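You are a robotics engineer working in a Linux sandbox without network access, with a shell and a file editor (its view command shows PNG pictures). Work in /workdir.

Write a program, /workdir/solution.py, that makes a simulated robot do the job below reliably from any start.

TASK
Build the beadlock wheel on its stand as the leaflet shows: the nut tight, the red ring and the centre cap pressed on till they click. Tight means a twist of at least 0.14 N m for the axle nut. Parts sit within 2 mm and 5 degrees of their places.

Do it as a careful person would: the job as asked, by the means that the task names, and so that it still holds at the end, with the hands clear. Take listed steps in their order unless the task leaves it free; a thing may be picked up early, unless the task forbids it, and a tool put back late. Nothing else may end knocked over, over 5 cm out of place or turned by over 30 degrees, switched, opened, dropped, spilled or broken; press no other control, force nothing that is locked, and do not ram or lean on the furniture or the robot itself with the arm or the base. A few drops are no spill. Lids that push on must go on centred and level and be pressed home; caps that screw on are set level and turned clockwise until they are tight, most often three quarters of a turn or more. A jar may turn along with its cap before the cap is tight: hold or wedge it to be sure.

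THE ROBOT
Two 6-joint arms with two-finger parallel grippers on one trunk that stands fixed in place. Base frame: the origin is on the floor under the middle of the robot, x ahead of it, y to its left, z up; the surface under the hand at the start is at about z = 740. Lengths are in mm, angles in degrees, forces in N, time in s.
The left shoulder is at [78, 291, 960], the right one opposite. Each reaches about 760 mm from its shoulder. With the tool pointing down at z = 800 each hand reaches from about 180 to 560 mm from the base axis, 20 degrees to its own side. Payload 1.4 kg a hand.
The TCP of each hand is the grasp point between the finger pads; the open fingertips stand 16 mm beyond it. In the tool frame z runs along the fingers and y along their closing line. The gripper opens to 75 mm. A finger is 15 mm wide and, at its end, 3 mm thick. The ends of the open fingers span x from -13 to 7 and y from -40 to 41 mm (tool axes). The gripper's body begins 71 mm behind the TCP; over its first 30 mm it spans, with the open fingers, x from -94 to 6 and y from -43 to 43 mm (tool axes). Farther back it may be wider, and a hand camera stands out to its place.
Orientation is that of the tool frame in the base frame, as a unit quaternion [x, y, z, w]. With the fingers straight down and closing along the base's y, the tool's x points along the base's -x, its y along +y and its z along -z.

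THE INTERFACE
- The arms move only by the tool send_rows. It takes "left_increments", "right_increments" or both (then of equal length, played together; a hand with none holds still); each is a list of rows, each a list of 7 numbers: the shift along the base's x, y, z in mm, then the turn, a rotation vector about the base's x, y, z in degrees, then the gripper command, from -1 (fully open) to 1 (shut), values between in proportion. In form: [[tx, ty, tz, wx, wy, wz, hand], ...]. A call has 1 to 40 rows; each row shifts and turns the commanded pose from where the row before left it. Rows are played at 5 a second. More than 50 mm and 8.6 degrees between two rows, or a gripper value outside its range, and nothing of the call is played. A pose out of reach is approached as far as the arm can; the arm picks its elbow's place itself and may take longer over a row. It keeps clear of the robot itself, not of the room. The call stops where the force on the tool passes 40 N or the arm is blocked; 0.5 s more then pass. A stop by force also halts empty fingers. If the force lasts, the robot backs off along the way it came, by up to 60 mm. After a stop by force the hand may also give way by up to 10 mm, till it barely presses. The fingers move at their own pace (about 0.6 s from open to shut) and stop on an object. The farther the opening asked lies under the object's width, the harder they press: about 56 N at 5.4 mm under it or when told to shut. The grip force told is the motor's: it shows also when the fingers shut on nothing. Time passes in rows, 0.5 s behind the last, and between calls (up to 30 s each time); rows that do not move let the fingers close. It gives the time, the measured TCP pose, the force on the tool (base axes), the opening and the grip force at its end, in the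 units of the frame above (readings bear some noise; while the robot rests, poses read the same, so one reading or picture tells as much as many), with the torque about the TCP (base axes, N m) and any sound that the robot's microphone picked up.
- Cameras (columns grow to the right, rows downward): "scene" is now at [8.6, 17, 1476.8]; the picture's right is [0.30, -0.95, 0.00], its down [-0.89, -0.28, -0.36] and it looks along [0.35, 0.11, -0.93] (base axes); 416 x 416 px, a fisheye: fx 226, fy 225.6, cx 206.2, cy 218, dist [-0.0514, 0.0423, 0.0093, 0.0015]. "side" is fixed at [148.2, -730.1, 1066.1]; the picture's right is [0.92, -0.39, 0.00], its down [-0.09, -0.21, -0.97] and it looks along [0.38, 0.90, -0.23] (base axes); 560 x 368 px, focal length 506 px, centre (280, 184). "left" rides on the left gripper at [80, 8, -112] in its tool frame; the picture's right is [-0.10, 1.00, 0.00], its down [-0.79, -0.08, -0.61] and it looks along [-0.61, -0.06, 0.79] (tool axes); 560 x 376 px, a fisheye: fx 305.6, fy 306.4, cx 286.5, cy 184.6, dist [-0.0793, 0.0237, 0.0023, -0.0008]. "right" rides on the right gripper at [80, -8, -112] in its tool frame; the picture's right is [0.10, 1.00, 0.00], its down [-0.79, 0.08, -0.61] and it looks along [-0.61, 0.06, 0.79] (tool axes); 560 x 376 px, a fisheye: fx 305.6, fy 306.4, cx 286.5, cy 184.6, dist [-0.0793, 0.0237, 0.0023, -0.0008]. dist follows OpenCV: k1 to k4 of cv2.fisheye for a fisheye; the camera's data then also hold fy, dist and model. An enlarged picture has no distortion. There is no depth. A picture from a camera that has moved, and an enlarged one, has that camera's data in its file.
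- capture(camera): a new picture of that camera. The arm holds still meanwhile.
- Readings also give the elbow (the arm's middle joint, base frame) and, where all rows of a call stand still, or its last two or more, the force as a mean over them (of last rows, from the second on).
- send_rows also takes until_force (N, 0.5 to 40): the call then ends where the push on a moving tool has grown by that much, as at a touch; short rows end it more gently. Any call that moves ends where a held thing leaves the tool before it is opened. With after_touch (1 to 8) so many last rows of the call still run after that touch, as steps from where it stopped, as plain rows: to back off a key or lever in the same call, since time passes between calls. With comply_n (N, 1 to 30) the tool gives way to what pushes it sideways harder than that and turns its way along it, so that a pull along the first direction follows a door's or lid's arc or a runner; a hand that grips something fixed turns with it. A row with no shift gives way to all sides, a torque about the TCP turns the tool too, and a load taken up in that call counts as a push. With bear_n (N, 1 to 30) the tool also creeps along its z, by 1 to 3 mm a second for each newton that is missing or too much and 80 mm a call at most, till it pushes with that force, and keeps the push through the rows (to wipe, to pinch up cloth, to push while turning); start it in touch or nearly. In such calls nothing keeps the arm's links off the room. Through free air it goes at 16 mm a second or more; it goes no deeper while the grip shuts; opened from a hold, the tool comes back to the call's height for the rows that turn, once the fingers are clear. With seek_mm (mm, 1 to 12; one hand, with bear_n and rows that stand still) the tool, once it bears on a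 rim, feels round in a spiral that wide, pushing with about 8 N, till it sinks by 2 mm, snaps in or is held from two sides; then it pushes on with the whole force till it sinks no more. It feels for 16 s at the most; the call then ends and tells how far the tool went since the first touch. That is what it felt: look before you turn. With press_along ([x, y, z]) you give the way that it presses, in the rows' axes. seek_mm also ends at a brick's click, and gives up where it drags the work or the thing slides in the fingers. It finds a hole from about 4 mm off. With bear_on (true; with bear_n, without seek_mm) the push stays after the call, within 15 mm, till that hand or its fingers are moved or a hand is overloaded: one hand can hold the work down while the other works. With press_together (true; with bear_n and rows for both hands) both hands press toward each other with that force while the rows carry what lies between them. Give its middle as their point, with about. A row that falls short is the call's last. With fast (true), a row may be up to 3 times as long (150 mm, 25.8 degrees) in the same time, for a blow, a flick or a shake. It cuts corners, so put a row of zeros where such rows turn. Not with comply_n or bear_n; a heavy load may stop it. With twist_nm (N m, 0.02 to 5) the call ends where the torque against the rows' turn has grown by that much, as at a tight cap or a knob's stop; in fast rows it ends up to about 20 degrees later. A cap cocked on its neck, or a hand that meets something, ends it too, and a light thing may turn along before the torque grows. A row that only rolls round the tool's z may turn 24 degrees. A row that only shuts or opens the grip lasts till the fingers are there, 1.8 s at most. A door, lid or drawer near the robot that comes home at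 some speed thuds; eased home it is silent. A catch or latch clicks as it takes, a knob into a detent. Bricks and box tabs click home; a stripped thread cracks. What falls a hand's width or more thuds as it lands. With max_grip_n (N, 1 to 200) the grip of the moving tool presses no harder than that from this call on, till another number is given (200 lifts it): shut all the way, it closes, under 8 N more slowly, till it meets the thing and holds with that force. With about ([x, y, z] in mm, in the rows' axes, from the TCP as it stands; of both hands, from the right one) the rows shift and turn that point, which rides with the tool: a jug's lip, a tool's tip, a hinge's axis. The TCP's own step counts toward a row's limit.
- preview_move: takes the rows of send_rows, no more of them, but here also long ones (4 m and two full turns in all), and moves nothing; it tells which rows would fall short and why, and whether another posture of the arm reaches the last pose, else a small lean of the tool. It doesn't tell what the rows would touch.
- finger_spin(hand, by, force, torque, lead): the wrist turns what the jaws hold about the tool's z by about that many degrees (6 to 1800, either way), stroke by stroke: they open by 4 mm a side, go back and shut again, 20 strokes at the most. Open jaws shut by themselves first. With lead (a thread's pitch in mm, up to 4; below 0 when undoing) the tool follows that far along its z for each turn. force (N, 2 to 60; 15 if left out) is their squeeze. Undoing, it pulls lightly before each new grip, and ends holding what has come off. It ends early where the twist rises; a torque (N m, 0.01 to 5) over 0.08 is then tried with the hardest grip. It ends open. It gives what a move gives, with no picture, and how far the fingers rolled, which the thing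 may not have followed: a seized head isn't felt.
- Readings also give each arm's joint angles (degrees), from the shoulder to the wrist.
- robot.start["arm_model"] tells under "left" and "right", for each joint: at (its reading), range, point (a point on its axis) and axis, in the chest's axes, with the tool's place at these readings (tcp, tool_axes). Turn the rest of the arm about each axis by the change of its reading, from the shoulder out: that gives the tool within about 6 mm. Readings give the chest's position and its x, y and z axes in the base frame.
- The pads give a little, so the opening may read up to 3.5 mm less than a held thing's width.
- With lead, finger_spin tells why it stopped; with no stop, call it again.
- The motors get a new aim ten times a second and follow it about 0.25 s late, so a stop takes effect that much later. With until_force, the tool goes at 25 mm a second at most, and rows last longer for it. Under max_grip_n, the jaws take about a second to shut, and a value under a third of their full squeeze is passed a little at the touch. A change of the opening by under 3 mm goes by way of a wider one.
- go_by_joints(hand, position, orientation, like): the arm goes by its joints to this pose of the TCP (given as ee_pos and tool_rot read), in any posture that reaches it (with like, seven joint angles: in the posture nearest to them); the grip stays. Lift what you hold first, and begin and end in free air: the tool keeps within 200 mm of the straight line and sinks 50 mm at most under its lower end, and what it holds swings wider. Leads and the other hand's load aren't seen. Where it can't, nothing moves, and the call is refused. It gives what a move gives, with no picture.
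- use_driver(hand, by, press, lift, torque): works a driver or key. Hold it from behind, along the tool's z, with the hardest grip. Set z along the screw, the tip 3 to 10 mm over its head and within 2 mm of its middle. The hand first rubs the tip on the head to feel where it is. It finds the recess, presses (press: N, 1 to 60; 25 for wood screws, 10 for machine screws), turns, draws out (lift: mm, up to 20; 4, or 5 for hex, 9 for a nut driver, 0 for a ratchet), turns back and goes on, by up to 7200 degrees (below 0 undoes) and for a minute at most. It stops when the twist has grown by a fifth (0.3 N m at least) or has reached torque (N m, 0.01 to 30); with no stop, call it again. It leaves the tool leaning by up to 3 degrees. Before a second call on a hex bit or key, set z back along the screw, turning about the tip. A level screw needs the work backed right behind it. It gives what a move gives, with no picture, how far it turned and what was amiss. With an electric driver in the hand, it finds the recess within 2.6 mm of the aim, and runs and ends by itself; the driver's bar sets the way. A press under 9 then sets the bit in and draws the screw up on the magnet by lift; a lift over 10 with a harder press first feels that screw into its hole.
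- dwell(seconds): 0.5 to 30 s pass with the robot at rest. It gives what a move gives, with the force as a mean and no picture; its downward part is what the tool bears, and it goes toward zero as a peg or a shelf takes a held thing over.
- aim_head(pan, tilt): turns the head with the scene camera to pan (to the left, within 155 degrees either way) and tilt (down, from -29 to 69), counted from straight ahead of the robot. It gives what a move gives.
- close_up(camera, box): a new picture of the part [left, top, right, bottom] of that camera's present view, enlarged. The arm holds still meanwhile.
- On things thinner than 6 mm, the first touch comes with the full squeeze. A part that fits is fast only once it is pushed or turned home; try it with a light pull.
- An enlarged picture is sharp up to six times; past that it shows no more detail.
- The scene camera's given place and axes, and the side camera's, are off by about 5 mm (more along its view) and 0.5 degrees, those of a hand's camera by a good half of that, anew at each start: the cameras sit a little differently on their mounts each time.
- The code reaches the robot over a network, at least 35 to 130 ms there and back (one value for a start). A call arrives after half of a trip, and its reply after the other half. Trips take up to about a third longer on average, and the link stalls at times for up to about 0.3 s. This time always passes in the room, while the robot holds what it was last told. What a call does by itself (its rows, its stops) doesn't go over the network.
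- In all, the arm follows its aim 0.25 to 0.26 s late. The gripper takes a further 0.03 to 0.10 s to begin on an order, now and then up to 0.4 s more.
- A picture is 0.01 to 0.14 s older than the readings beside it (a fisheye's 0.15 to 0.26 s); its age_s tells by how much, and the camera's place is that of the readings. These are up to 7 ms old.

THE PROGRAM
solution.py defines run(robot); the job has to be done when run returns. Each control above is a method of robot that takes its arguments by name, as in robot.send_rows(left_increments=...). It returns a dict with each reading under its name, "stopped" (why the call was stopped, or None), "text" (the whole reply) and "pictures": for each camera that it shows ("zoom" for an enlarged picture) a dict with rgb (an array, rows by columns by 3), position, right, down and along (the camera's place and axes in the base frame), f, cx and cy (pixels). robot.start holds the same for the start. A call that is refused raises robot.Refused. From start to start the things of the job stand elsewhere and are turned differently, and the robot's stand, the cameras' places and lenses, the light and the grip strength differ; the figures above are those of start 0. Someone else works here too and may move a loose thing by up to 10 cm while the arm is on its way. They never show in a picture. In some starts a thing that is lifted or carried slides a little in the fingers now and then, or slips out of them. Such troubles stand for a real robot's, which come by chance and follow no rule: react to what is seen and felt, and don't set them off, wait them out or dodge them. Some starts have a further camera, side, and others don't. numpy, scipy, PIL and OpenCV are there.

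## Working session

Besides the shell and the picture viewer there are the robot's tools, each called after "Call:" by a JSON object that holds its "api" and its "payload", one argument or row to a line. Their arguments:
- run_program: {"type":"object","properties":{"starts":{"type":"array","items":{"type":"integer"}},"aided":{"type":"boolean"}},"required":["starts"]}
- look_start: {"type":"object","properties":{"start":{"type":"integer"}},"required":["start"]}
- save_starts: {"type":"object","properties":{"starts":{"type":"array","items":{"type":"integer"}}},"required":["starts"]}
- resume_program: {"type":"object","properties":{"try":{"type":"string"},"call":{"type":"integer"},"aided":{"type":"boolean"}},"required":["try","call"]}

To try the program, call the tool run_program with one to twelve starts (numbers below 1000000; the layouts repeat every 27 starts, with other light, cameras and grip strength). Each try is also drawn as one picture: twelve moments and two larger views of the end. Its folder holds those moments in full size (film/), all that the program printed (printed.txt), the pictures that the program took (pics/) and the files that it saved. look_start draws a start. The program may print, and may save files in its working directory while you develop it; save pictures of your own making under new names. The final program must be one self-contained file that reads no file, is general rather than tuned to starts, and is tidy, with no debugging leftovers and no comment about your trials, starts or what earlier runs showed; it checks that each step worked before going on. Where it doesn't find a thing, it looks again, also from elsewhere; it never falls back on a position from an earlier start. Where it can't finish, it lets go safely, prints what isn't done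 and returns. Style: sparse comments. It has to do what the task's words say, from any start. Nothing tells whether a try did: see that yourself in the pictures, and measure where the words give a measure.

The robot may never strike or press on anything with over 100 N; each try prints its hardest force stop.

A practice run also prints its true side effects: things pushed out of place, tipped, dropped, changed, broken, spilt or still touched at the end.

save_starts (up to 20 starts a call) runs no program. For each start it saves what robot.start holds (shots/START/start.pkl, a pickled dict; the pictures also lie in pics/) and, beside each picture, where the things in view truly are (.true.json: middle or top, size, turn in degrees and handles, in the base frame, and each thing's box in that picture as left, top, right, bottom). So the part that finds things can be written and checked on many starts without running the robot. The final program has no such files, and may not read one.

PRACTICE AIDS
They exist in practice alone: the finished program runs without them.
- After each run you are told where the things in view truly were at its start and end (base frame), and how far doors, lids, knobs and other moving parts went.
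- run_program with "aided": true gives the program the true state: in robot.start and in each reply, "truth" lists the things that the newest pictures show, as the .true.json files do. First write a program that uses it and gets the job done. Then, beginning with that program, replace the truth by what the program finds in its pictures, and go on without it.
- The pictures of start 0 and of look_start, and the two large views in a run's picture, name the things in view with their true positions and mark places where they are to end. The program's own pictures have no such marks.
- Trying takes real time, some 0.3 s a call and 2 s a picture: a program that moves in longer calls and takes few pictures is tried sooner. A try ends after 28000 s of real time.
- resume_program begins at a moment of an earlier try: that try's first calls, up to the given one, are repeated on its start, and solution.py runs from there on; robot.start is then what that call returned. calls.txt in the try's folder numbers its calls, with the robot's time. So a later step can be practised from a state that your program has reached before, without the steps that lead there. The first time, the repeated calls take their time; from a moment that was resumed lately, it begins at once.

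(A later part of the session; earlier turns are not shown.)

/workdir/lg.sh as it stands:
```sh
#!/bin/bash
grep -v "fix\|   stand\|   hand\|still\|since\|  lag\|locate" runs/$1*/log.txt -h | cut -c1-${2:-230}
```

```bash
cd /workdir; ls runs | tail -5; ./lg.sh 032_start32 170 | grep -v "rehearse\|above\|   grip\|down\|^gap" | head -230
```

```text
030_start2
031_start32
031_start40
032_start32
032_start40
survey -44.25 [547.7   30.31 740.  ] -44.58 0.62
    [335.53 -80.9  740.  ] 0.83
    [422.76 -57.64 740.  ] 0.73
    [677.12 127.42 740.  ] 0.55
    [587.49 256.09 740.  ] 0.72
    [497.62 -92.94 740.  ] 0.57
    [412.37  57.4  740.  ] 0.78
    [659.81  -6.43 740.  ] 0.81
    [496.71 226.16 740.  ] 0.37
===== hub 0.0 ('sim 7 real 47 cpu 20', {'send_rows': (2, 4), 'aim_head': (1, 2), 'capture': (1, 2), 'close_up': (8, 11)})
plan 7.46 left [ 0.95 30.  ]
fingers [-1.91  0.65  0.43] 0.92
anchor [-0.9  -6.11  0.95  0.17  2.33  0.56] [ 0.71 -7.25  0.  ] -44.55 0.61
plan 6.49 left [-3.63 30.  ]
 try [ 0.59  0.27 68.51] 0.11 [ 1.5 -0.6  2.1] 
 deeper [ 0.41  0.19 65.31] 0.13 [ 3.3 -1.9  1.1] 
lowered [ 1.1 -0.3  3. ]
pressed [ 0.36  0.04 25.87] 0.44 [-2.2  0.8  7.5]
on stack [[25.81]
 [ 0.59]]
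placed [ 0.19  0.25 25.81] 0.76 1.33 0.59
===== back rim half 0.0 ('sim 83 real 171 cpu 34', {'send_rows': (25, 73), 'aim_head': (1, 2), 'capture': (1, 2), 'close_up': (26, 51)})
plan 9.84 left [-19.76  30.  ]
plan 9.86 left [-19.7  30. ]
 try [ 0.71  0.15 42.39] 0.36 [-0.7  1.1  2.2] 
lowered [ 1.4 -1.5  1.2]
pressed [-0.83  0.15 17.41] 0.17 [-1.5  0.7  6.5]
on stack [[17.56]
 [ 0.59]]
placed [ 0.35  0.23 17.56] 0.18 0.37 0.59
===== tyre 0.0 ('sim 135 real 262 cpu 50', {'send_rows': (45, 123), 'aim_head': (1, 2), 'capture': (1, 2), 'close_up': (39, 76)})
plan 5.47 left [ 59.38 -45.  ]
plan 5.46 left [ 59.38 -45.  ]
look round [677.37 127.38 740.  ] [727.19  79.41 740.  ] 0.54
plan 8.63 left [ 86.74 -45.  ]
plan 8.66 left [ 86.67 -45.  ]
plan 9.01 left [-123.34   45.  ]
plan 9.42 left [-123.1   45. ]
plan 11.51 left [ 71.9 -45. ]
plan 17.06 left [-123.42   45.  ]
relay 15.28 left [np.float64(86.58436570969846), -45] [475.97 171.22 740.  ]
plan 5.26 left [ 12.88 -45.  ]
plan 5.28 left [ 12.9 -45. ]
WEAK FIX 0.77
WEAK FIX 0.88
 try [ 0.84 -1.26 22.23] 0.36 [-0.9  1.6  3.4] 
 wiggle [ 0.86 -1.22 22.15] 0.55 [-2.   1.7  4.8] 
 try [ 0.57  0.32 21.72] 0.33 [0.2 1.5 3.5] 
lowered [-4.3  0.9  3.6]
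pressed [-0.28  0.59 19.25] 0.75 [-0.2 -0.1  5.4]
on stack [[19.68]
 [ 0.74]]
placed [-0.29  0.29 19.68] 0.01 0.33 0.74
===== brass ring 0.0 ('sim 381 real 723 cpu 114', {'send_rows': (127, 351), 'aim_head': (1, 2), 'capture': (1, 2), 'close_up': (110, 234)})
plan 6.59 left [-34.55  30.  ]
plan 6.6 left [-34.39  30.  ]
STOPPED stopped in row 5 (left hand): the held thing left the tool; the commanded pose is now the measured one
MISHAP Slipped('a part slipped out of the left hand')
RECOVER [413.06  57.97 780.96] 0.1
look round [413.06  57.97 740.  ] [418.72  64.42 740.  ] 0.74
plan 6.58 left [-33.27  30.  ]
plan 6.57 left [-33.24  30.  ]
 try [-3.4  -0.68 52.18] 0.16 [-0.4  1.1  1.2] 
lowered [-7.6  4.4  0.1]
on stack [[31.37]
 [ 0.7 ]]
placed [ 0.01  0.18 31.37] -0.24 1.03 0.7
hub [-0.31  0.16 26.87] 31.77 0.78
===== front rim half 0.0 ('sim 468 real 886 cpu 138', {'send_rows': (161, 429), 'aim_head': (1, 2), 'capture': (1, 2), 'close_up': (136, 292), 'go_by_joints': (1, 1)})
plan 11.2 left [-41.92  30.  ]
plan 11.25 left [-41.94  30.  ]
 try [-0.76  0.06 47.35] 0.36 [1.6 0.  1.5] 
lowered [0.5 0.6 2.2]
pressed [ 0.07  0.13 42.64] 0.36 [-4.8  2.2  7.3]
on stack [[43.66]
 [ 0.64]]
placed [ 0.19  0.02 43.66] 0.09 0.35 0.64
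===== nut 0.0 ('sim 531 real 1026 cpu 162', {'send_rows': (184, 508), 'aim_head': (1, 2), 'capture': (1, 2), 'close_up': (153, 328), 'go_by_joints': (1, 1)})
plan 6.26 left [-44.59  30.  ]
plan 6.22 left [-44.57  30.  ]
MISHAP Slipped('a part slipped out of the left hand')
RECOVER [424.83 -57.94 781.65] 0.2
look round [424.83 -57.94 740.  ] [425.53 -58.78 740.  ] 0.63
plan 6.29 left [-44.47  30.  ]
plan 6.27 left [-44.46  30.  ]
 try [-0.38 -0.12 67.29] 0.86 [1.6 0.4 3.3] 
on stack [[60.5  67.54]
 [ 0.2   0.6 ]]
placed [ 0.34 -0.04 67.54] -0.18 0.65 0.6
sweep left 30 100.0
stroke 67.54 19.0 [-3.6  2.1  2.1] [0.06 0.01 0.09] [-0.11  2.18 -0.29  1.17 -0.93 -1.15]
STOPPED left hand out of reach, approached as far as the arm can
stroke 67.26 19.4 [-7.   3.2  2.5] [0.03 0.   0.08] [-0.07  2.66 -0.91  1.57 -0.71 -0.96]
STOPPED left hand out of reach, approached as far as the arm can
stroke 66.98 19.4 [-9.2  2.9  1.7] [0.   0.05 0.13] [-0.15  2.39 -0.82  1.67 -0.93 -1.05]
STOPPED left hand out of reach, approached as far as the arm can
stroke 66.71 18.7 [-6.3  2.6  2.5] [0.06 0.02 0.07] [-0.16  2.36 -0.12  0.88 -0.93 -0.86]
STOPPED left hand out of reach, approached as far as the arm can
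stroke 66.43 18.6 [-7.5  4.   1.7] [0.03 0.   0.07] [-0.05  2.3  -0.46  1.13 -0.76 -0.73]
  nut [ 0.98 -0.3  66.87] 0.46
stroke 66.87 19.0 [-7.7  3.5  2.4] [0.02 0.03 0.09] [-0.06  2.28 -0.74  1.54 -0.92 -0.9 ]
STOPPED left hand out of reach, approached as far as the arm can
stroke 66.59 19.1 [-7.4  3.2  2.9] [ 0.03 -0.03  0.08] [-0.03  2.19 -0.04  1.02 -0.61 -0.79]
STOPPED left hand out of reach, approached as far as the arm can
stroke 66.32 19.0 [-8.   3.8  2.4] [0.02 0.   0.08] [-0.03  2.11  0.07  0.64 -0.73 -0.89]
stroke 66.04 18.9 [-5.3  1.8  2.9] [0.01 0.02 0.09] [-0.    2.45 -0.35  0.93 -0.83 -1.11]
STOPPED left hand out of reach, approached as far as the arm can
stroke 65.76 18.7 [-7.8  3.5  2.6] [0.03 0.01 0.08] [-0.03  2.34 -0.23  1.05 -0.81 -0.89]
STOPPED left hand out of reach, approached as far as the arm can
  nut [ 0.73 -0.22 65.46] 0.44
stroke 65.46 19.0 [-5.5  2.4  1.8] [ 0.03 -0.01  0.07] [-0.08  2.19 -0.19  0.97 -0.9  -0.66]
STOPPED left hand out of reach, approached as far as the arm can
stroke 65.19 19.2 [-8.3  3.6  2.6] [-0.01 -0.01  0.07] [-0.13  2.64 -0.82  1.43 -0.9  -1.05]
STOPPED left hand out of reach, approached as far as the arm can
stroke 64.91 18.9 [-6.3  3.   3.4] [0.   0.02 0.05] [ 0.    2.66 -0.96  1.58 -0.69 -0.86]
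STOPPED left hand out of reach, approached as far as the arm can
stroke 64.63 18.7 [-8.8  4.1  3.5] [ 0.03 -0.01  0.1 ] [-0.06  2.66 -0.95  1.51 -0.79 -0.87]
STOPPED left hand out of reach, approached as far as the arm can
stroke 64.35 19.0 [-8.   4.1  3.5] [0.05 0.02 0.09] [-0.04  2.48 -0.53  1.13 -0.89 -1.07]
STOPPED left hand out of reach, approached as far as the arm can
  nut [-0.3   0.02 63.43] 0.46
stroke 63.43 19.0 [-6.3  2.2  2.5] [ 0.01 -0.01  0.05] [-0.08  2.15  0.21  0.55 -0.82 -0.74]
stroke 63.16 19.0 [-4.9  1.2  3.1] [ 0.06 -0.04  0.04] [-0.05  2.26 -0.07  0.88 -0.81 -0.84]
STOPPED left hand out of reach, approached as far as the arm can
stroke 62.88 19.1 [-8.6  3.9  3.3] [ 0.   -0.03  0.09] [-0.08  2.35 -0.08  0.73 -0.93 -0.7 ]
STOPPED left hand out of reach, approached as far as the arm can
stroke 62.6 19.1 [-8.4  3.   1.3] [0.   0.09 0.09] [-0.1   2.4  -0.98  1.65 -1.02 -1.03]
STOPPED left hand out of reach, approached as far as the arm can
stroke 62.32 18.8 [-8.   4.   3.5] [0.03 0.02 0.09] [-0.08  2.43 -0.22  0.93 -0.8  -1.12]
STOPPED left hand out of reach, approached as far as the arm can
  nut [-0.14  0.43 61.95] 0.46
twist [-0.13 -0.04  0.07] 18.6 -0.93 
twist [-0.02 -0.02  0.1 ] 18.6 -0.69 
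twist [0.08 0.05 0.11] 18.6 -0.75 
twist [0.03 0.04 0.08] 18.6 -0.93 
twist [-0.02 -0.17  0.1 ] 18.6 -1.29 
twist [0.11 0.15 0.1 ] 18.6 -1.18 
twist [-0.07 -0.04  0.12] 18.8 -1.21 
twist [0.06 0.1  0.1 ] 18.8 -0.99 
twist [ 0.04 -0.03  0.15] 18.8 -1.14 
twist [0.03 0.03 0.17] 18.8 -1.15 
twist [0.12 0.02 0.18] 18.8 -1.33 
twist [0.15 0.03 0.2 ] 18.8 -1.38 
twist [-0.01  0.16  0.26] 18.6 -1.81 
twist [-0.08 -0.01  0.24] 18.6 -2.1 
twist [0.07 0.02 0.27] 18.6 -1.74 
twist [ 0.08 -0.01  0.4 ] 18.6 -2.42 
===== red ring 0.0 ('sim 905 real 1836 cpu 202', {'send_rows': (352, 1188), 'aim_head': (1, 2), 'capture': (1, 2), 'close_up': (184, 402), 'go_by_joints': (18, 15)})
plan 6.21 left [-54.12  30.  ]
plan 6.22 left [-54.12  30.  ]
 try [ 0.27 -0.62 65.88] 0.72 [-2.   1.9  3.1] 
HEARD snap
press 4 [ 1.6 -1.   7.7] snap
on stack [[64.24]
 [ 0.71]]
placed [ 0.3   0.06 64.24] 0.03 0.17 0.71
===== cap 0.0 ('sim 951 real 1942 cpu 218', {'send_rows': (371, 1250), 'aim_head': (1, 2), 'capture': (1, 2), 'close_up': (196, 430), 'go_by_joints': (18, 15)})
plan inf None [None None]
relay 26.09 right [np.float64(46.07879638422531), 50] [424.86 -94.33 740.  ]
fingers [ 0.41  0.22 -1.12] 0.9
anchor [-3.27 -4.55  1.5  -3.04  2.29 -3.5 ] [-1.09 -1.06  0.  ] -44.52 0.24
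anchor [ 1.1  -6.95  8.04 -2.23  3.74 -3.67] [-4.75 -0.78 -0.  ] -44.19 0.23
anchor [-3.38 -4.63  1.44 -3.04  2.25 -3.49] [-5.38 -5.36  0.  ] -44.36 0.27
fingers [ 0.07 -0.35  0.5 ] 0.96
anchor [-3.59 -4.83  0.75 -2.99  2.18 -3.3 ] [-6.57 -6.27  0.  ] -44.77 0.29
anchor [-3.58 -4.77  0.89 -3.02  2.2  -3.31] [-6.51 -6.24  0.  ] -44.78 0.29
anchor [-3.54 -4.84  0.74 -3.01  2.19 -3.31] [-6.57 -6.3   0.  ] -44.81 0.29
fingers [-0.17  0.25  0.04] 0.85
anchor [-5.87 -5.94  3.14 -3.57  2.51 -3.14] [0.27 0.52 0.  ] -44.43 0.28
anchor [ 5.7   0.03 -0.44 -1.53  1.71 -2.77] [27.16  1.88  0.  ] -44.84 0.29
anchor [-5.77 -5.93  3.   -3.58  2.52 -3.16] [-1.34 -0.99  0.  ] -44.51 0.3
fingers [ 0.3  -0.01  0.09] 0.89
anchor [ 0.18 -4.11 -1.89 -2.94  1.61 -3.31] [-5.58 -3.22  0.  ] -44.21 0.29
anchor [ 0.1  -4.18 -1.9  -2.95  1.62 -3.3 ] [-8.24 -3.82  0.  ] -44.75 0.28
anchor [ 0.08 -4.24 -1.79 -2.93  1.63 -3.28] [-3.01 -2.2   0.  ] -44.44 0.28
MISHAP Trouble("the right hand's camera did not find the stand")
RECOVER [659.81  -6.43 740.  ] 75.0
plan inf None [None None]
relay 26.09 right [np.float64(46.07879638422531), 50] [424.86 -94.33 740.  ]
fingers [-0.38  0.22 -0.52] 0.94
anchor [-4.53 -3.11  0.62 -3.21  2.08 -3.13] [-5.68 -4.86  0.  ] -44.19 0.26
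anchor [ 0.05 -5.17  7.   -2.45  3.56 -3.35] [-3.57 -0.64 -0.  ] -45.74 0.26
anchor [-4.57 -3.31  0.54 -3.18  2.07 -3.13] [-5.9  -4.79  0.  ] -44.13 0.26
fingers [ 0.25 -0.44  0.36] 0.97
anchor [-3.72 -4.26  0.88 -3.04  2.17 -3.27] [-6.51 -6.2   0.  ] -44.85 0.3
anchor [-3.75 -4.31  0.92 -3.08  2.17 -3.26] [-6.52 -6.43  0.  ] -44.87 0.3
anchor [-3.61 -4.31  0.9  -3.06  2.19 -3.27] [-6.52 -6.41  0.  ] -44.9 0.3
fingers [-0.14  0.09  0.32] 0.85
anchor [-5.78 -6.23  2.78 -3.51  2.58 -3.14] [ 12.69 -11.83  -0.  ] -44.52 0.31
anchor [ 4.7   0.26 -1.55 -1.61  1.51 -2.79] [13.63 15.28  0.  ] -41.94 0.23
anchor [-5.53 -6.35  2.55 -3.49  2.63 -3.16] [-1.3  -0.94  0.  ] -44.53 0.29
fingers [ 0.2  -0.03 -0.49] 0.88
anchor [-0.05 -4.2  -1.31 -2.84  1.42 -3.36] [-2.33  0.32 -0.  ] -44.73 0.28
anchor [-0.06 -4.24 -1.25 -2.85  1.44 -3.36] [-3.45  1.19 -0.  ] -44.88 0.3
anchor [ 0.07 -4.49 -0.96 -2.81  1.49 -3.34] [-3.31  1.38 -0.  ] -44.82 0.3
MISHAP Trouble("the right hand's camera did not find the stand")
RECOVER [659.81  -6.43 740.  ] 75.0
plan inf None [None None]
relay 26.09 right [np.float64(46.07879638422531), 50] [424.86 -94.33 740.  ]
fingers [ 0.03 -0.09 -0.06] 0.93
anchor [-4.33 -3.26  1.73 -3.2   1.99 -3.21] [-5.39 -5.23  0.  ] -44.5 0.26
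anchor [-4.93 -3.21  0.94 -3.28  1.81 -3.17] [-5.66 -5.62 -0.  ] -44.31 0.26
anchor [-4.45 -3.39  1.68 -3.2   1.97 -3.22] [-5.62 -5.05  0.  ] -44.19 0.26
fingers [-0.23  0.21  0.16] 0.96
anchor [-3.9  -3.98  0.96 -3.13  2.14 -3.16] [-6.51 -6.17  0.  ] -44.76 0.3
anchor [-3.9  -4.07  0.96 -3.16  2.13 -3.16] [-6.6  -6.43  0.  ] -44.8 0.3
anchor [-3.87 -4.    0.95 -3.16  2.14 -3.18] [-6.48 -6.43  0.  ] -44.82 0.3
fingers [-0.14  0.11  0.32] 0.85
anchor [-5.86 -6.14  2.82 -3.59  2.47 -3.23] [ 12.75 -11.81  -0.  ] -44.54 0.3
anchor [ 5.65  1.15 -0.67 -1.84  1.69 -2.96] [26.75  1.68  0.  ] -44.83 0.29
anchor [-5.79 -6.13  2.81 -3.6   2.49 -3.25] [ 12.81 -11.94  -0.  ] -44.6 0.3
fingers [ 0.39 -0.21 -0.18] 0.87
anchor [ 0.2  -4.16 -1.31 -2.84  1.54 -3.34] [-3.24  1.32 -0.  ] -44.85 0.29
anchor [ 0.15 -4.2  -1.27 -2.86  1.56 -3.34] [-3.39  1.21 -0.  ] -44.86 0.29
anchor [ 0.23 -4.36 -1.05 -2.82  1.61 -3.32] [-5.83 -3.22  0.  ] -44.45 0.3
MISHAP Trouble("the right hand's camera did not find the stand")
RECOVER [659.81  -6.43 740.  ] 75.0
plan inf None [None None]
relay 26.09 right [np.float64(46.07879638422531), 50] [424.86 -94.33 740.  ]
fingers [-0.08 -0.04 -0.29] 0.93
anchor [-4.47 -3.4   0.51 -3.15  2.19 -3.19] [-1.11 -0.93 -0.  ] -44.48 0.24
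anchor [-1.58 -5.62  4.8  -2.51  3.18 -3.26] [-3.5 -4.8 -0. ] -45.33 0.23
anchor [-4.46 -3.52  0.38 -3.13  2.21 -3.21] [-5.25 -5.57  0.  ] -44.55 0.26
fingers [-0.11  0.33 -0.  ] 0.96
anchor [-3.99 -3.87  0.99 -3.1   2.15 -3.24] [0.43 0.76 0.  ] -44.25 0.31
anchor [-4.03 -3.88  0.82 -3.15  2.12 -3.25] [ 0.25  0.45 -0.  ] -44.24 0.3
anchor [-3.93 -3.9   0.99 -3.13  2.16 -3.26] [0.36 0.59 0.  ] -44.24 0.3
fingers [-0.23 -0.    0.27] 0.84
anchor [-5.99 -5.86  3.05 -3.58  2.49 -3.13] [ 12.72 -11.82  -0.  ] -44.58 0.31
anchor [ 5.24  1.6  -0.29 -1.89  1.64 -2.89] [-6.11 33.92  0.  ] -44.24 0.22
```

```bash
cd /workdir; sed -n '/===== tyre/,/===== brass/p' runs/032_start32/log.txt | cut -c1-200 | head -190
```

```text
===== tyre 0.0 ('sim 135 real 262 cpu 50', {'send_rows': (45, 123), 'aim_head': (1, 2), 'capture': (1, 2), 'close_up': (39, 76)})
plan 5.47 left [ 59.38 -45.  ]
   fix [-9.39  3.16 -0.15 -1.2  -1.98 -0.73] 49 [0.68 0.51 0.7 ]
   fix [-0.85 -0.31  0.26 -0.08  0.53 -0.36] 3 [0.25 0.18 0.18]
   locate [677.36 127.38 740.  ] -0.0 0.6 True
plan 5.46 left [ 59.38 -45.  ]
    lag [-0.16 -0.   -0.16 -0.27 -0.03 -0.23] [ 1  1 -1 -1  1  1]
   fix [-3.97  4.6   0.82 -1.06 -1.27 -0.19] 82 [0.61 0.44 0.57]
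   fix [ 0.51  1.61 -0.07  0.02  0.02  0.16] 7 [0.23 0.17 0.17]
   locate [677.37 127.38 740.  ] -0.0 0.59 True
above [ 4.85 -0.92  5.59 -0.   -1.14 -0.19]
    lag [ 0.07 -0.14  0.18 -0.13 -0.22  0.09] [ 1  1 -1 -1  1  1]
   fix [-2.78  2.    0.51 -0.73 -0.71 -0.21] 37 [0.47 0.41 0.51]
   locate [677.8 128.4 740. ] -0.0 0.1 False
   fix [ 0.18 -0.23 -0.42  0.01  0.09  0.16] 1 [0.25 0.19 0.26]
look round [677.37 127.38 740.  ] [727.19  79.41 740.  ] 0.54
   locate [727.25  79.9  740.  ] 0.0 0.63 True
plan 8.63 left [ 86.74 -45.  ]
   fix [-0.76  0.08 -1.14  0.37  0.05 -0.09] 3 [0.46 0.22 0.29]
   locate [726.73  79.18 740.  ] 0.0 0.58 True
plan 8.66 left [ 86.67 -45.  ]
    lag [ 0.05  0.16 -0.11 -0.15 -0.02 -0.14] [ 1  1 -1 -1  1  1]
   fix [ 1.06  1.38  0.27 -0.25  0.5  -0.16] 7 [0.45 0.29 0.33]
   locate [727.43  78.88 740.  ] 0.0 0.48 True
above [ 3.96 -2.74  5.31 -0.03 -1.06 -0.02]
    lag [0.05 0.05 0.28 0.38 0.22 0.02] [ 1  1 -1 -1  1  1]
   fix [ 0.26  0.28  0.09 -0.03 -0.04 -0.04] 0 [0.48 0.27 0.34]
   locate [726.9   78.97 740.  ] 0.0 0.51 True
above [ 0.01 -0.11  1.17  0.17  0.    0.12]
down [-14.51   5.62 -34.91   1.77   4.6    0.01] [-10.3   3.8  10.1]
gap 0.0 43 [-15.8    4.36 -38.55   1.86   4.89  -0.03] [-0.1 -0.2  0.6]
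plan 9.01 left [-123.34   45.  ]
   fix [-0.28 -1.63 -0.1   0.01  0.18 -0.03] 2 [0.29 0.28 0.3 ]
   locate [739.77  77.84 740.  ] 0.0 0.57 True
plan 9.42 left [-123.1   45. ]
    lag [-0.09  0.27 -0.44  0.39 -0.29 -0.12] [ 1  1 -1 -1  1  1]
   fix [ 0.8   1.86 -0.39 -0.09  0.08 -0.03] 5 [0.3  0.3  0.32]
   locate [740.15  77.56 740.  ] 0.0 0.57 True
above [ 3.46 -3.1   4.81 -0.25 -0.57 -0.17]
    lag [-0.01 -0.09  0.32  0.05 -0.07  0.02] [ 1  1 -1 -1  1  1]
   fix [ 0.03  0.67 -0.23 -0.09  0.04  0.05] 1 [0.31 0.26 0.32]
   locate [740.07  77.56 740.  ] 0.0 0.52 True
above [ 2.02 -1.11  4.3  -0.16 -0.48 -0.08]
    lag [ 0.03 -0.1   0.33 -0.26 -0.04 -0.  ] [ 1  1 -1 -1  1  1]
   fix [ 0.3   0.08 -0.32  0.03  0.07 -0.03] 0 [0.29 0.27 0.31]
   locate [739.8   77.95 740.  ] 0.0 0.54 True
above [ 2.58 -0.9   5.61 -0.31 -0.82 -0.03]
    lag [-0.02 -0.27  0.57 -0.56 -0.07  0.1 ] [ 1  1 -1 -1  1  1]
   fix [ 0.33  0.22 -0.01 -0.05  0.04 -0.03] 0 [0.29 0.27 0.31]
   locate [740.14  77.65 740.  ] 0.0 0.56 True
above [ 3.36 -1.21  6.1  -0.39 -0.96  0.07]
down [-0.48  0.25 -0.1   0.05 -0.08 -0.35] [-2.1  1.2  3.9]
gap 28.1 43 [-6.05  0.37 -8.94  0.23  1.41 -0.33] [-0.5  0.2 -0.1]
plan 11.51 left [ 71.9 -45. ]
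   fix [-2.48 -1.72 -0.49  0.04 -0.32 -0.32] 9 [0.4  0.34 0.4 ]
   locate [762.79  66.   740.  ] 0.0 0.49 True
plan 17.06 left [-123.42   45.  ]
relay 15.28 left [np.float64(86.58436570969846), -45] [475.97 171.22 740.  ]
    lag [-0.12  0.45 -0.98  0.44  0.06 -0.16] [ 1  1 -1 -1  1  1]
   fix [-0.67  2.17 -1.16  0.13  0.71 -0.02] 23 [0.46 0.25 0.32]
   locate [759.18  64.72 740.  ] 0.0 0.35 True
above [ 4.36 -4.23 11.43 -0.47 -1.77  0.02]
    lag [ 0.13 -0.31 -0.38  0.27  0.21  0.16] [ 1  1 -1 -1  1  1]
   fix [ 1.47  0.47  0.7  -0.11 -0.07 -0.03] 6 [0.41 0.23 0.32]
   locate [762.26  65.34 740.  ] 0.0 0.4 True
above [ 6.75 -2.32 13.59 -0.36 -1.44  0.11]
    lag [ 0.03  0.14  0.67  0.14 -0.03  0.  ] [ 1  1 -1 -1  1  1]
   fix [-0.36  0.39  0.1  -0.04  0.09  0.01] 1 [0.56 0.32 0.41]
   locate [761.92  65.44 740.  ] 0.0 0.43 True
above [ 1.07 -0.86  1.5  -0.06 -0.21 -0.1 ]
down [ 0.1   0.26  0.42 -0.01 -0.05 -0.16] [0.3 0.9 3.6]
gap 41.5 43 [-0.92  0.21 -1.18  0.05  0.35 -0.12] [ 6.7 -1.4 -0.5]
   fix [ 0.18  0.15 -0.47 -0.09  0.09  0.03] 1 [0.23 0.15 0.2 ]
   grip [ 2.07  0.46  1.86  3.06 -1.54  0.01] 0.29
   hand [-0.27 -0.54 -0.14  0.39 -0.99  0.7 ] 0.15 [ 1.4  -1.44  0.11 -0.05 -0.62  0.63] 0.31
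   fix [ 0.23 -1.52  0.08  0.56  0.42 -0.07] 8 [0.21 0.35 0.54]
plan 5.26 left [ 12.88 -45.  ]
   fix [-0.18  0.37 -0.78  0.16 -0.11  0.5 ] 12 [0.41 0.43 0.54]
   locate [474.94 172.37 740.  ] -64.29 0.51 True
plan 5.28 left [ 12.9 -45. ]
    lag [-0.01 -0.07 -0.43  0.75 -0.34 -0.25] [ 1  1 -1 -1  1  1]
   fix [ 0.44  1.12  1.32  0.09  0.09 -0.13] 3 [0.46 0.41 0.58]
   locate [475.9  172.08 740.  ] -64.29 0.46 True
above [ 9.77 -0.44  6.48 -0.13 -1.44 -0.01]
    lag [ 0.08 -0.17  0.37 -0.18 -0.18  0.  ] [ 1  1 -1 -1  1  1]
   fix [ 4.27  3.46  7.06  0.81  1.33 -0.75] 98 [0.34 0.38 0.52]
   fix [-7.59  1.78  5.1   0.95 -1.65  0.47] 228 [0.44 0.42 0.82]
WEAK FIX 0.77
   locate [476.15 171.82 740.  ] -64.29 0.45 True
above [ 7.14 -0.17  4.81  0.03 -1.38 -0.07]
    lag [ 0.08 -0.32  0.11 -0.63 -0.13  0.27] [ 1  1 -1 -1  1  1]
   fix [-0.13  0.1   0.02  0.19  0.18  0.11] 2 [0.41 0.39 0.53]
   locate [474.95 172.78 740.  ] -64.29 0.51 True
above [ 9.32  0.8   6.93 -0.02 -2.19  0.02]
    lag [-0.1   0.31 -0.57  0.28 -0.17 -0.24] [ 1  1 -1 -1  1  1]
   fix [ 0.13  0.61  0.72  0.14  0.12 -0.09] 2 [0.47 0.45 0.56]
   locate [475.09 172.74 740.  ] -64.29 0.51 True
above [10.21  1.19  4.53 -0.03 -1.6  -0.  ]
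down [-2.87 -0.17 -0.48 -0.23  0.38  0.06] [-4.7 -0.2  3.4]
gap 41.5 43 [-3.34 -1.26 -1.45 -0.23  0.47 -0.07] [1.3 1.2 0.5]
   fix [-10.77  -7.07  -0.14   1.3   -2.11   2.56] 276 [0.48 0.94 1.22]
WEAK FIX 0.88
   grip [ 0.8  -0.65  0.99  1.21  0.09  0.  ] 0.53
   hand [-0.23 -0.09 -0.13 -0.06 -0.01  0.01] 0.8 [-0.51 -0.29  0.35 -0.04 -0.08  0.09] 0.81
   fix [ 0.58  0.39 -0.47  0.09  0.11  0.14] 2 [0.16 0.19 0.21]
   hand [-0.07  0.07  0.   -0.09 -0.03  0.02] 0.7 [ 0.26  0.35 -0.69 -0.13  0.06 -0.01] 0.71
   still [-0.43  0.19 -0.04 -0.    0.    0.08] 0.55 [-0.55  0.38  0.04 -0.01  0.    0.69] 0.57
   stand [-0.43  0.19 -0.04 -0.    0.    0.08] 0.55 True
    lag [ 0.03 -0.11 -0.09 -0.71 -0.25  0.37] [ 1  1  1 -1  1  1]
   fix [ 0.49  0.01  0.22  0.09 -0.07 -0.02] 1 [0.16 0.19 0.27]
   hand [ 0.1   0.21  0.26  0.24  0.01 -0.01] 0.72 [ 0.08  0.06  0.71  0.52  0.13 -0.14] 0.75
   still [-0.11 -0.2   0.03 -0.    0.    0.02] 0.42 [-1.49  0.8   0.07  0.01 -0.01 -0.02] 0.47
   stand [-0.11 -0.2   0.03 -0.    0.    0.02] 0.42 True
 rehearse [-3.49 -0.33 -3.86] 0.59
    lag [ 0.07  0.08 -0.4  -0.42 -0.12  0.09] [ 1  1  1 -1  1  1]
   fix [-0.03 -0.09  0.01  0.05  0.04  0.06] 0 [0.15 0.17 0.25]
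   hand [ 0.06 -0.24 -0.05  0.24  0.13 -0.1 ] 0.72 [ 0.54  0.01 -0.76  0.34  0.32 -0.27] 0.73
   still [-0.15 -0.18  0.03 -0.    0.    0.02] 0.42 [-1.47  0.75  0.11  0.01 -0.01 -0.07] 0.46
   stand [-0.15 -0.18  0.03 -0.    0.    0.02] 0.42 True
 rehearse [-3.49 -0.95 -2.65] 0.69
    lag [-0.1  -0.37  0.36 -0.63  0.13  0.27] [ 1  1  1 -1  1  1]
   fix [-0.07  0.16  0.31  0.02 -0.   -0.04] 0 [0.15 0.18 0.26]
   hand [-0.07  0.17  0.07 -0.05 -0.02  0.02] 0.75 [-0.22  0.07  0.37 -0.06 -0.03  0.03] 0.76
   still [-0.13 -0.23  0.03 -0.    0.    0.02] 0.42 [-1.49  0.74  0.09  0.01 -0.01 -0.04] 0.49
   stand [-0.13 -0.23  0.03 -0.    0.    0.02] 0.42 True
 rehearse [-1.1  -1.92 -2.46] 0.52
   fix [-0.13 -0.29  0.08 -0.01 -0.06  0.02] 0 [0.15 0.18 0.27]
   hand [ 0.12 -0.22 -0.07  0.09  0.1  -0.07] 0.73 [ 0.5  -0.04 -0.67  0.1   0.23 -0.16] 0.74
   still [-0.12 -0.18  0.03 -0.    0.    0.03] 0.43 [-1.5   0.8   0.11  0.01 -0.01 -0.03] 0.51
   stand [-0.12 -0.18  0.03 -0.    0.    0.03] 0.43 True
 try [ 0.84 -1.26 22.23] 0.36 [-0.9  1.6  3.4] 
   fix [ 0.09  0.2  -0.05 -0.01  0.01 -0.08] 0 [0.15 0.17 0.26]
   hand [-0.17  0.05 -0.01  0.05  0.06 -0.04] 0.72 [ 0.11  0.38 -0.8  -0.15  0.11 -0.03] 0.74
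   still [-0.1  -0.2   0.04 -0.    0.    0.02] 0.43 [-1.49  0.8   0.11  0.01 -0.01 -0.02] 0.49
   stand [-0.1  -0.2   0.04 -0.    0.    0.02] 0.43 True
 wiggle [ 0.86 -1.22 22.15] 0.55 [-2.   1.7  4.8] 
    lag [ 0.1  -0.08 -0.33 -0.02  0.35 -0.08] [ 1  1  1 -1  1  1]
   fix [-0.06 -0.12 -0.55  0.03 -0.02  0.12] 1 [0.15 0.18 0.27]
   hand [ 0.06 -0.15 -0.05  0.06  0.04 -0.03] 0.76 [ 0.12 -0.16 -0.09  0.13  0.07 -0.07] 0.76
   still [-0.16 -0.22  0.03 -0.    0.    0.03] 0.41 [-1.49  0.75  0.1   0.01 -0.01 -0.02] 0.47
   stand [-0.16 -0.22  0.03 -0.    0.    0.03] 0.41 True
 rehearse [-2.22 -1.27 -2.11] 0.57
    lag [-0.03  0.08 -0.35  0.06 -0.04  0.02] [ 1  1  1 -1  1  1]
   fix [ 0.02 -0.18  0.05  0.01 -0.01 -0.01] 0 [0.15 0.18 0.25]
   hand [ 0.02  0.27  0.14 -0.09 -0.01  0.01] 0.74 [ 0.04  0.33  0.08 -0.11 -0.01  0.01] 0.73
   still [-0.15 -0.22  0.03 -0.    0.    0.02] 0.42 [-1.5   0.74  0.09  0.01 -0.01 -0.05] 0.48
   stand [-0.15 -0.22  0.03 -0.    0.    0.02] 0.42 True
 rehearse [-1.43 -1.22 -1.41] 0.28
    lag [-0.   -0.11  0.16 -0.29 -0.1   0.05] [ 1  1  1 -1  1  1]
   fix [ 0.02  0.11  0.24  0.05  0.06 -0.06] 0 [0.15 0.16 0.27]
   hand [-0.03 -0.05 -0.01  0.08  0.01 -0.01] 0.75 [ 0.44  0.29 -0.87  0.08  0.17 -0.09] 0.75
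   still [-0.13 -0.23  0.05 -0.    0.    0.02] 0.42 [-1.47  0.75  0.07  0.01 -0.01 -0.02] 0.48
   stand [-0.13 -0.23  0.05 -0.    0.    0.02] 0.42 True
 rehearse [-0.5   0.09 -0.9 ] 0.23
   fix [-0.11 -0.05  0.14 -0.04 -0.07  0.12] 1 [0.15 0.18 0.27]
   hand [ 0.02 -0.21 -0.12  0.03  0.05 -0.04] 0.76 [ 0.03 -0.21 -0.2   0.04  0.01 -0.01] 0.76
   still [-0.13 -0.24  0.04 -0.    0.    0.02] 0.43 [-1.51  0.76  0.09  0.01 -0.01 -0.02] 0.51
   stand [-0.13 -0.24  0.04 -0.    0.    0.02] 0.43 True
 try [ 0.57  0.32 21.72] 0.33 [0.2 1.5 3.5] 
lowered [-4.3  0.9  3.6]
   fix [ 0.31 -0.41  1.29 -0.23 -0.   -0.19] 9 [0.16 0.19 0.28]
   hand [ 0.25 -0.05  0.05 -0.02 -0.07  0.05] 0.77 [-0.36 -0.68  1.56  0.21 -0.15  0.08] 0.78
   still [-0.05 -0.21  0.04 -0.    0.    0.03] 0.44 [-1.52  0.9   0.09  0.01 -0.01 -0.03] 0.49
   stand [-0.05 -0.21  0.04 -0.    0.    0.03] 0.44 True
pressed [-0.28  0.59 19.25] 0.75 [-0.2 -0.1  5.4]
   fix [-0.46 -1.35 -2.49  0.11  0.19 -0.16] 16 [0.14 0.18 0.22]
   still [ 0.04  0.01  0.07 -0.    0.   -0.03] 0.42 [ 0.44 -0.04 -0.05 -0.02  0.01 -0.66] 0.44
   stand [ 0.04  0.01  0.07 -0.    0.   -0.03] 0.42 True
on stack [[19.68]
 [ 0.74]]
placed [-0.29  0.29 19.68] 0.01 0.33 0.74
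===== brass ring 0.0 ('sim 381 real 723 cpu 114', {'send_rows': (127, 351), 'aim_head': (1, 2), 'capture': (1, 2), 'close_up': (110, 234)})
```

```bash
cd /workdir; ./lg.sh 032_start40 170 | grep -v "rehearse\|above\|   grip\|down\|^gap" | head -230
```

```text
survey -44.25 [410.42 -26.15 740.  ] -44.71 0.45
    [277.73  17.11 740.  ] 0.8
    [413.98 137.78 740.  ] 0.7
    [617.79  26.68 740.  ] 0.59
    [476.82 176.52 740.  ] 0.64
    [ 393.37 -184.97  740.  ] 0.53
    [530.65 -69.9  740.  ] 0.59
    [310.76 122.76 740.  ] 0.77
    [ 207.49 -129.1   740.  ] 0.62
===== hub 0.0 ('sim 7 real 43 cpu 20', {'send_rows': (2, 4), 'aim_head': (1, 2), 'capture': (1, 1), 'close_up': (8, 10)})
plan 17.68 left [-167.49   30.  ]
relay 12.08 right [np.float64(12.50502640230674), -30] [339.35  44.2  740.  ]
fingers [ 2.03 -0.16 -0.3 ] 0.79
anchor [-5.7   6.14 -2.11  0.86 -1.46 -1.06] [ 0.64 -6.67 -0.  ] -44.68 0.56
plan inf None [None None]
relay 11.91 right [np.float64(-2.869695648999425), -20] [339.35  44.2  740.  ]
plan 2.78 right [30.98 20.  ]
plan 2.78 right [31.02 20.  ]
 try [ 0.22 -1.8  73.11] 0.08 [0.4 0.4 6.2] 
 wiggle [ 0.04  0.24 65.33] 0.17 [-0.7 -1.2  1.5] 
lowered [-1.2 -1.5  7.4]
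pressed [ 0.1   0.97 37.79] 0.81 [-3.  -1.7  5.5]
pressed [ 0.03  0.78 36.46] 0.85 [-2.8 -1.8  8. ]
pressed [ 0.04  0.65 33.8 ] 0.77 [-1.9 -2.1 11.2]
on stack [[26.5]
 [ 0.6]]
placed [-0.28  0.72 26.5 ] 1.76 2.64 0.6
===== back rim half 0.0 ('sim 157 real 284 cpu 50', {'send_rows': (51, 150), 'aim_head': (1, 2), 'capture': (1, 1), 'close_up': (38, 71)})
plan 6.65 left [-31.48  20.  ]
fingers [-2.95 -2.38  4.63] 0.92
anchor [-9.84  3.14  1.94  2.68  3.45  1.89] [-13.99 -14.48   0.  ] -44.65 0.42
plan 5.95 left [-17.1  20. ]
 try [-1.09  0.14 43.97] 0.35 [0.2 0.4 1.6] 
lowered [ 0.4 -0.5  2.7]
pressed [ 0.43  0.02 17.2 ] 0.05 [-0.8  0.3  7. ]
on stack [[17.64]
 [ 0.61]]
placed [ 0.17  0.04 17.64] 0.0 0.34 0.61
===== tyre 0.0 ('sim 228 real 423 cpu 71', {'send_rows': (77, 226), 'aim_head': (1, 2), 'capture': (1, 1), 'close_up': (55, 111)})
plan 4.81 left [ 48.91 -45.  ]
plan 4.78 left [ 48.48 -45.  ]
 try [-0.65  0.78 19.31] 0.58 [0.3 0.9 2.8] 
lowered [2.4 0.  0.7]
pressed [-0.74  0.7  19.27] 0.39 [-2.2  1.5  7. ]
on stack [[19.52]
 [ 0.82]]
placed [-0.23  0.2  19.52] 0.02 0.26 0.82
===== brass ring 0.0 ('sim 290 real 542 cpu 90', {'send_rows': (99, 291), 'aim_head': (1, 2), 'capture': (1, 1), 'close_up': (71, 144)})
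plan 6.26 right [26.06 20.  ]
plan 5.51 right [26. 20.]
 try [ 0.31 -2.41 53.81] 2.03 [ 0.4 -0.6  0.9] 
 deeper [ 0.32 -3.48 46.3 ] 0.96 [ 4.5  4.4 -2.5] 
lowered [ 5.   3.6 -1.4]
on stack [[30.6 ]
 [ 0.76]]
placed [ 0.25 -0.07 30.6 ] 0.45 1.0 0.76
hub [ 0.1  -0.37 26.07] -139.22 0.69
===== front rim half 0.0 ('sim 352 real 664 cpu 111', {'send_rows': (122, 352), 'aim_head': (1, 2), 'capture': (1, 1), 'close_up': (88, 181)})
plan 2.58 right [19.05 10.  ]
plan 2.55 right [19.22 10.  ]
 try [ 0.31 -0.77 48.73] 0.06 [1.5 0.2 1.6] 
 deeper [ 0.33 -0.61 46.31] 0.1 [-4.1 -2.9  0.9] 
lowered [-3.7 -2.1  2. ]
pressed [ 0.35  0.11 43.33] 0.06 [ 0.5 -0.1  6.9]
on stack [[43.95]
 [ 0.76]]
placed [ 0.18  0.22 43.95] -0.01 0.5 0.76
===== nut 0.0 ('sim 409 real 793 cpu 133', {'send_rows': (144, 422), 'aim_head': (1, 2), 'capture': (1, 1), 'close_up': (103, 214)})
plan 3.92 left [-24.6  20. ]
plan 3.21 left [-25.06  20.  ]
 try [-0.39 -0.02 67.5 ] 0.71 [-0.3 -0.5  4. ] 
on stack [[62.96 66.81 66.94 67.08 74.6  77.76 79.27]
 [ 0.3   0.52  0.51  0.5   0.12  0.11  0.13]]
placed [ 0.37  0.11 66.81] -0.3 0.91 0.52
sweep left 10 200.0
stroke 66.81 18.6 [-4.4  5.4  2.5] [-0.07  0.04  0.04] [ 0.21  2.1  -0.16  0.53  0.32 -0.57]
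stroke 66.25 19.0 [-3.8  3.2  2.7] [-0.02  0.06  0.08] [ 0.18  1.99  0.12  0.4  -0.2  -0.6 ]
stroke 65.7 19.2 [-2.9  2.7  3. ] [-0.01  0.09  0.06] [ 0.29  1.92 -0.21  0.8  -0.01 -0.51]
stroke 65.14 19.1 [-4.6  4.7  1.7] [-0.08  0.03  0.07] [ 0.17  2.02 -0.25  0.69  0.1  -0.53]
stroke 64.59 19.2 [-4.7  6.2  2.1] [-0.04  0.02  0.05] [ 0.17  1.73 -0.06  0.61  0.1  -0.5 ]
  nut [ 0.07  0.05 63.81] 0.47
stroke 63.81 18.8 [-4.5  5.3  0.8] [-0.14 -0.03  0.05] [ 0.09  1.79 -0.23  0.77  0.29 -0.32]
stroke 63.26 19.1 [-5.   5.2  2.8] [-0.06  0.05  0.05] [ 0.05  2.3  -0.61  1.02  0.1  -0.58]
stroke 62.7 19.0 [-3.5  2.7  4.1] [-0.04  0.11  0.04] [ 0.09  2.59 -0.75  1.09  0.21 -0.68]
stroke 62.14 19.4 [-4.5  4.7  2.6] [-0.01  0.04  0.05] [ 0.21  2.2  -0.4   0.77  0.48 -0.26]
  nut [ 0.02 -0.08 62.22] 0.49
stroke 62.22 19.2 [-4.9  4.9  1.6] [-0.04  0.01  0.03] [ 0.16  2.07 -0.37  0.92  0.48 -0.44]
  nut [-0.27  0.19 61.52] 0.51
twist [-0.04 -0.01  0.05] 18.6 -0.74 
twist [0.25 0.13 0.07] 18.6 -0.87 
twist [0.26 0.07 0.09] 18.6 -0.88 
twist [0.21 0.11 0.08] 18.6 -0.96 
twist [0.17 0.   0.1 ] 18.6 -0.99 
twist [ 0.14 -0.03  0.11] 18.6 -0.9 
twist [ 0.05 -0.11  0.15] 18.6 -0.93 
twist [ 0.05 -0.1   0.17] 18.6 -0.98 
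twist [-0.11 -0.26  0.12] 18.6 -1.24 
twist [-0.09 -0.17  0.18] 18.6 -1.22 
twist [0.17 0.1  0.21] 18.6 -1.29 
twist [-0.23 -0.18  0.25] 18.6 -1.46 
twist [0.21 0.14 0.21] 18.7 -1.73 
twist [ 0.17 -0.04  0.31] 18.7 -2.44 
===== red ring 0.0 ('sim 667 real 1502 cpu 169', {'send_rows': (247, 1026), 'aim_head': (1, 2), 'capture': (1, 1), 'close_up': (127, 280)})
plan 3.11 right [70.52 10.  ]
plan 2.41 right [70.26 10.  ]
 try [ 0.13 -0.02 65.16] 0.61 [-1.2 -2.2  2.8] 
HEARD snap
press 4 [-1.9 -2.5  6.2] snap
on stack [[64.22]
 [ 0.78]]
placed [-0.02  0.43 64.22] -0.0 0.04 0.78
===== cap 0.0 ('sim 728 real 1608 cpu 192', {'send_rows': (269, 1082), 'aim_head': (1, 2), 'capture': (1, 1), 'close_up': (141, 308)})
plan 3.03 right [59.32 20.  ]
plan 2.99 right [59.07 20.  ]
 try [ 0.13  2.12 72.56] 11.8 [1.3 0.6 3.7] 
press 4 [0.2 1.4 6.2] 
HEARD snap
press 9 [-2.  -1.9 11.3] snap
on stack [[73.22]
 [ 0.67]]
placed [ 0.05  0.15 73.22] -0.09 1.62 0.67
===== ('sim 796 real 1735 cpu 215', {'send_rows': (294, 1156), 'aim_head': (1, 2), 'capture': (1, 1), 'close_up': (155, 337)})
```

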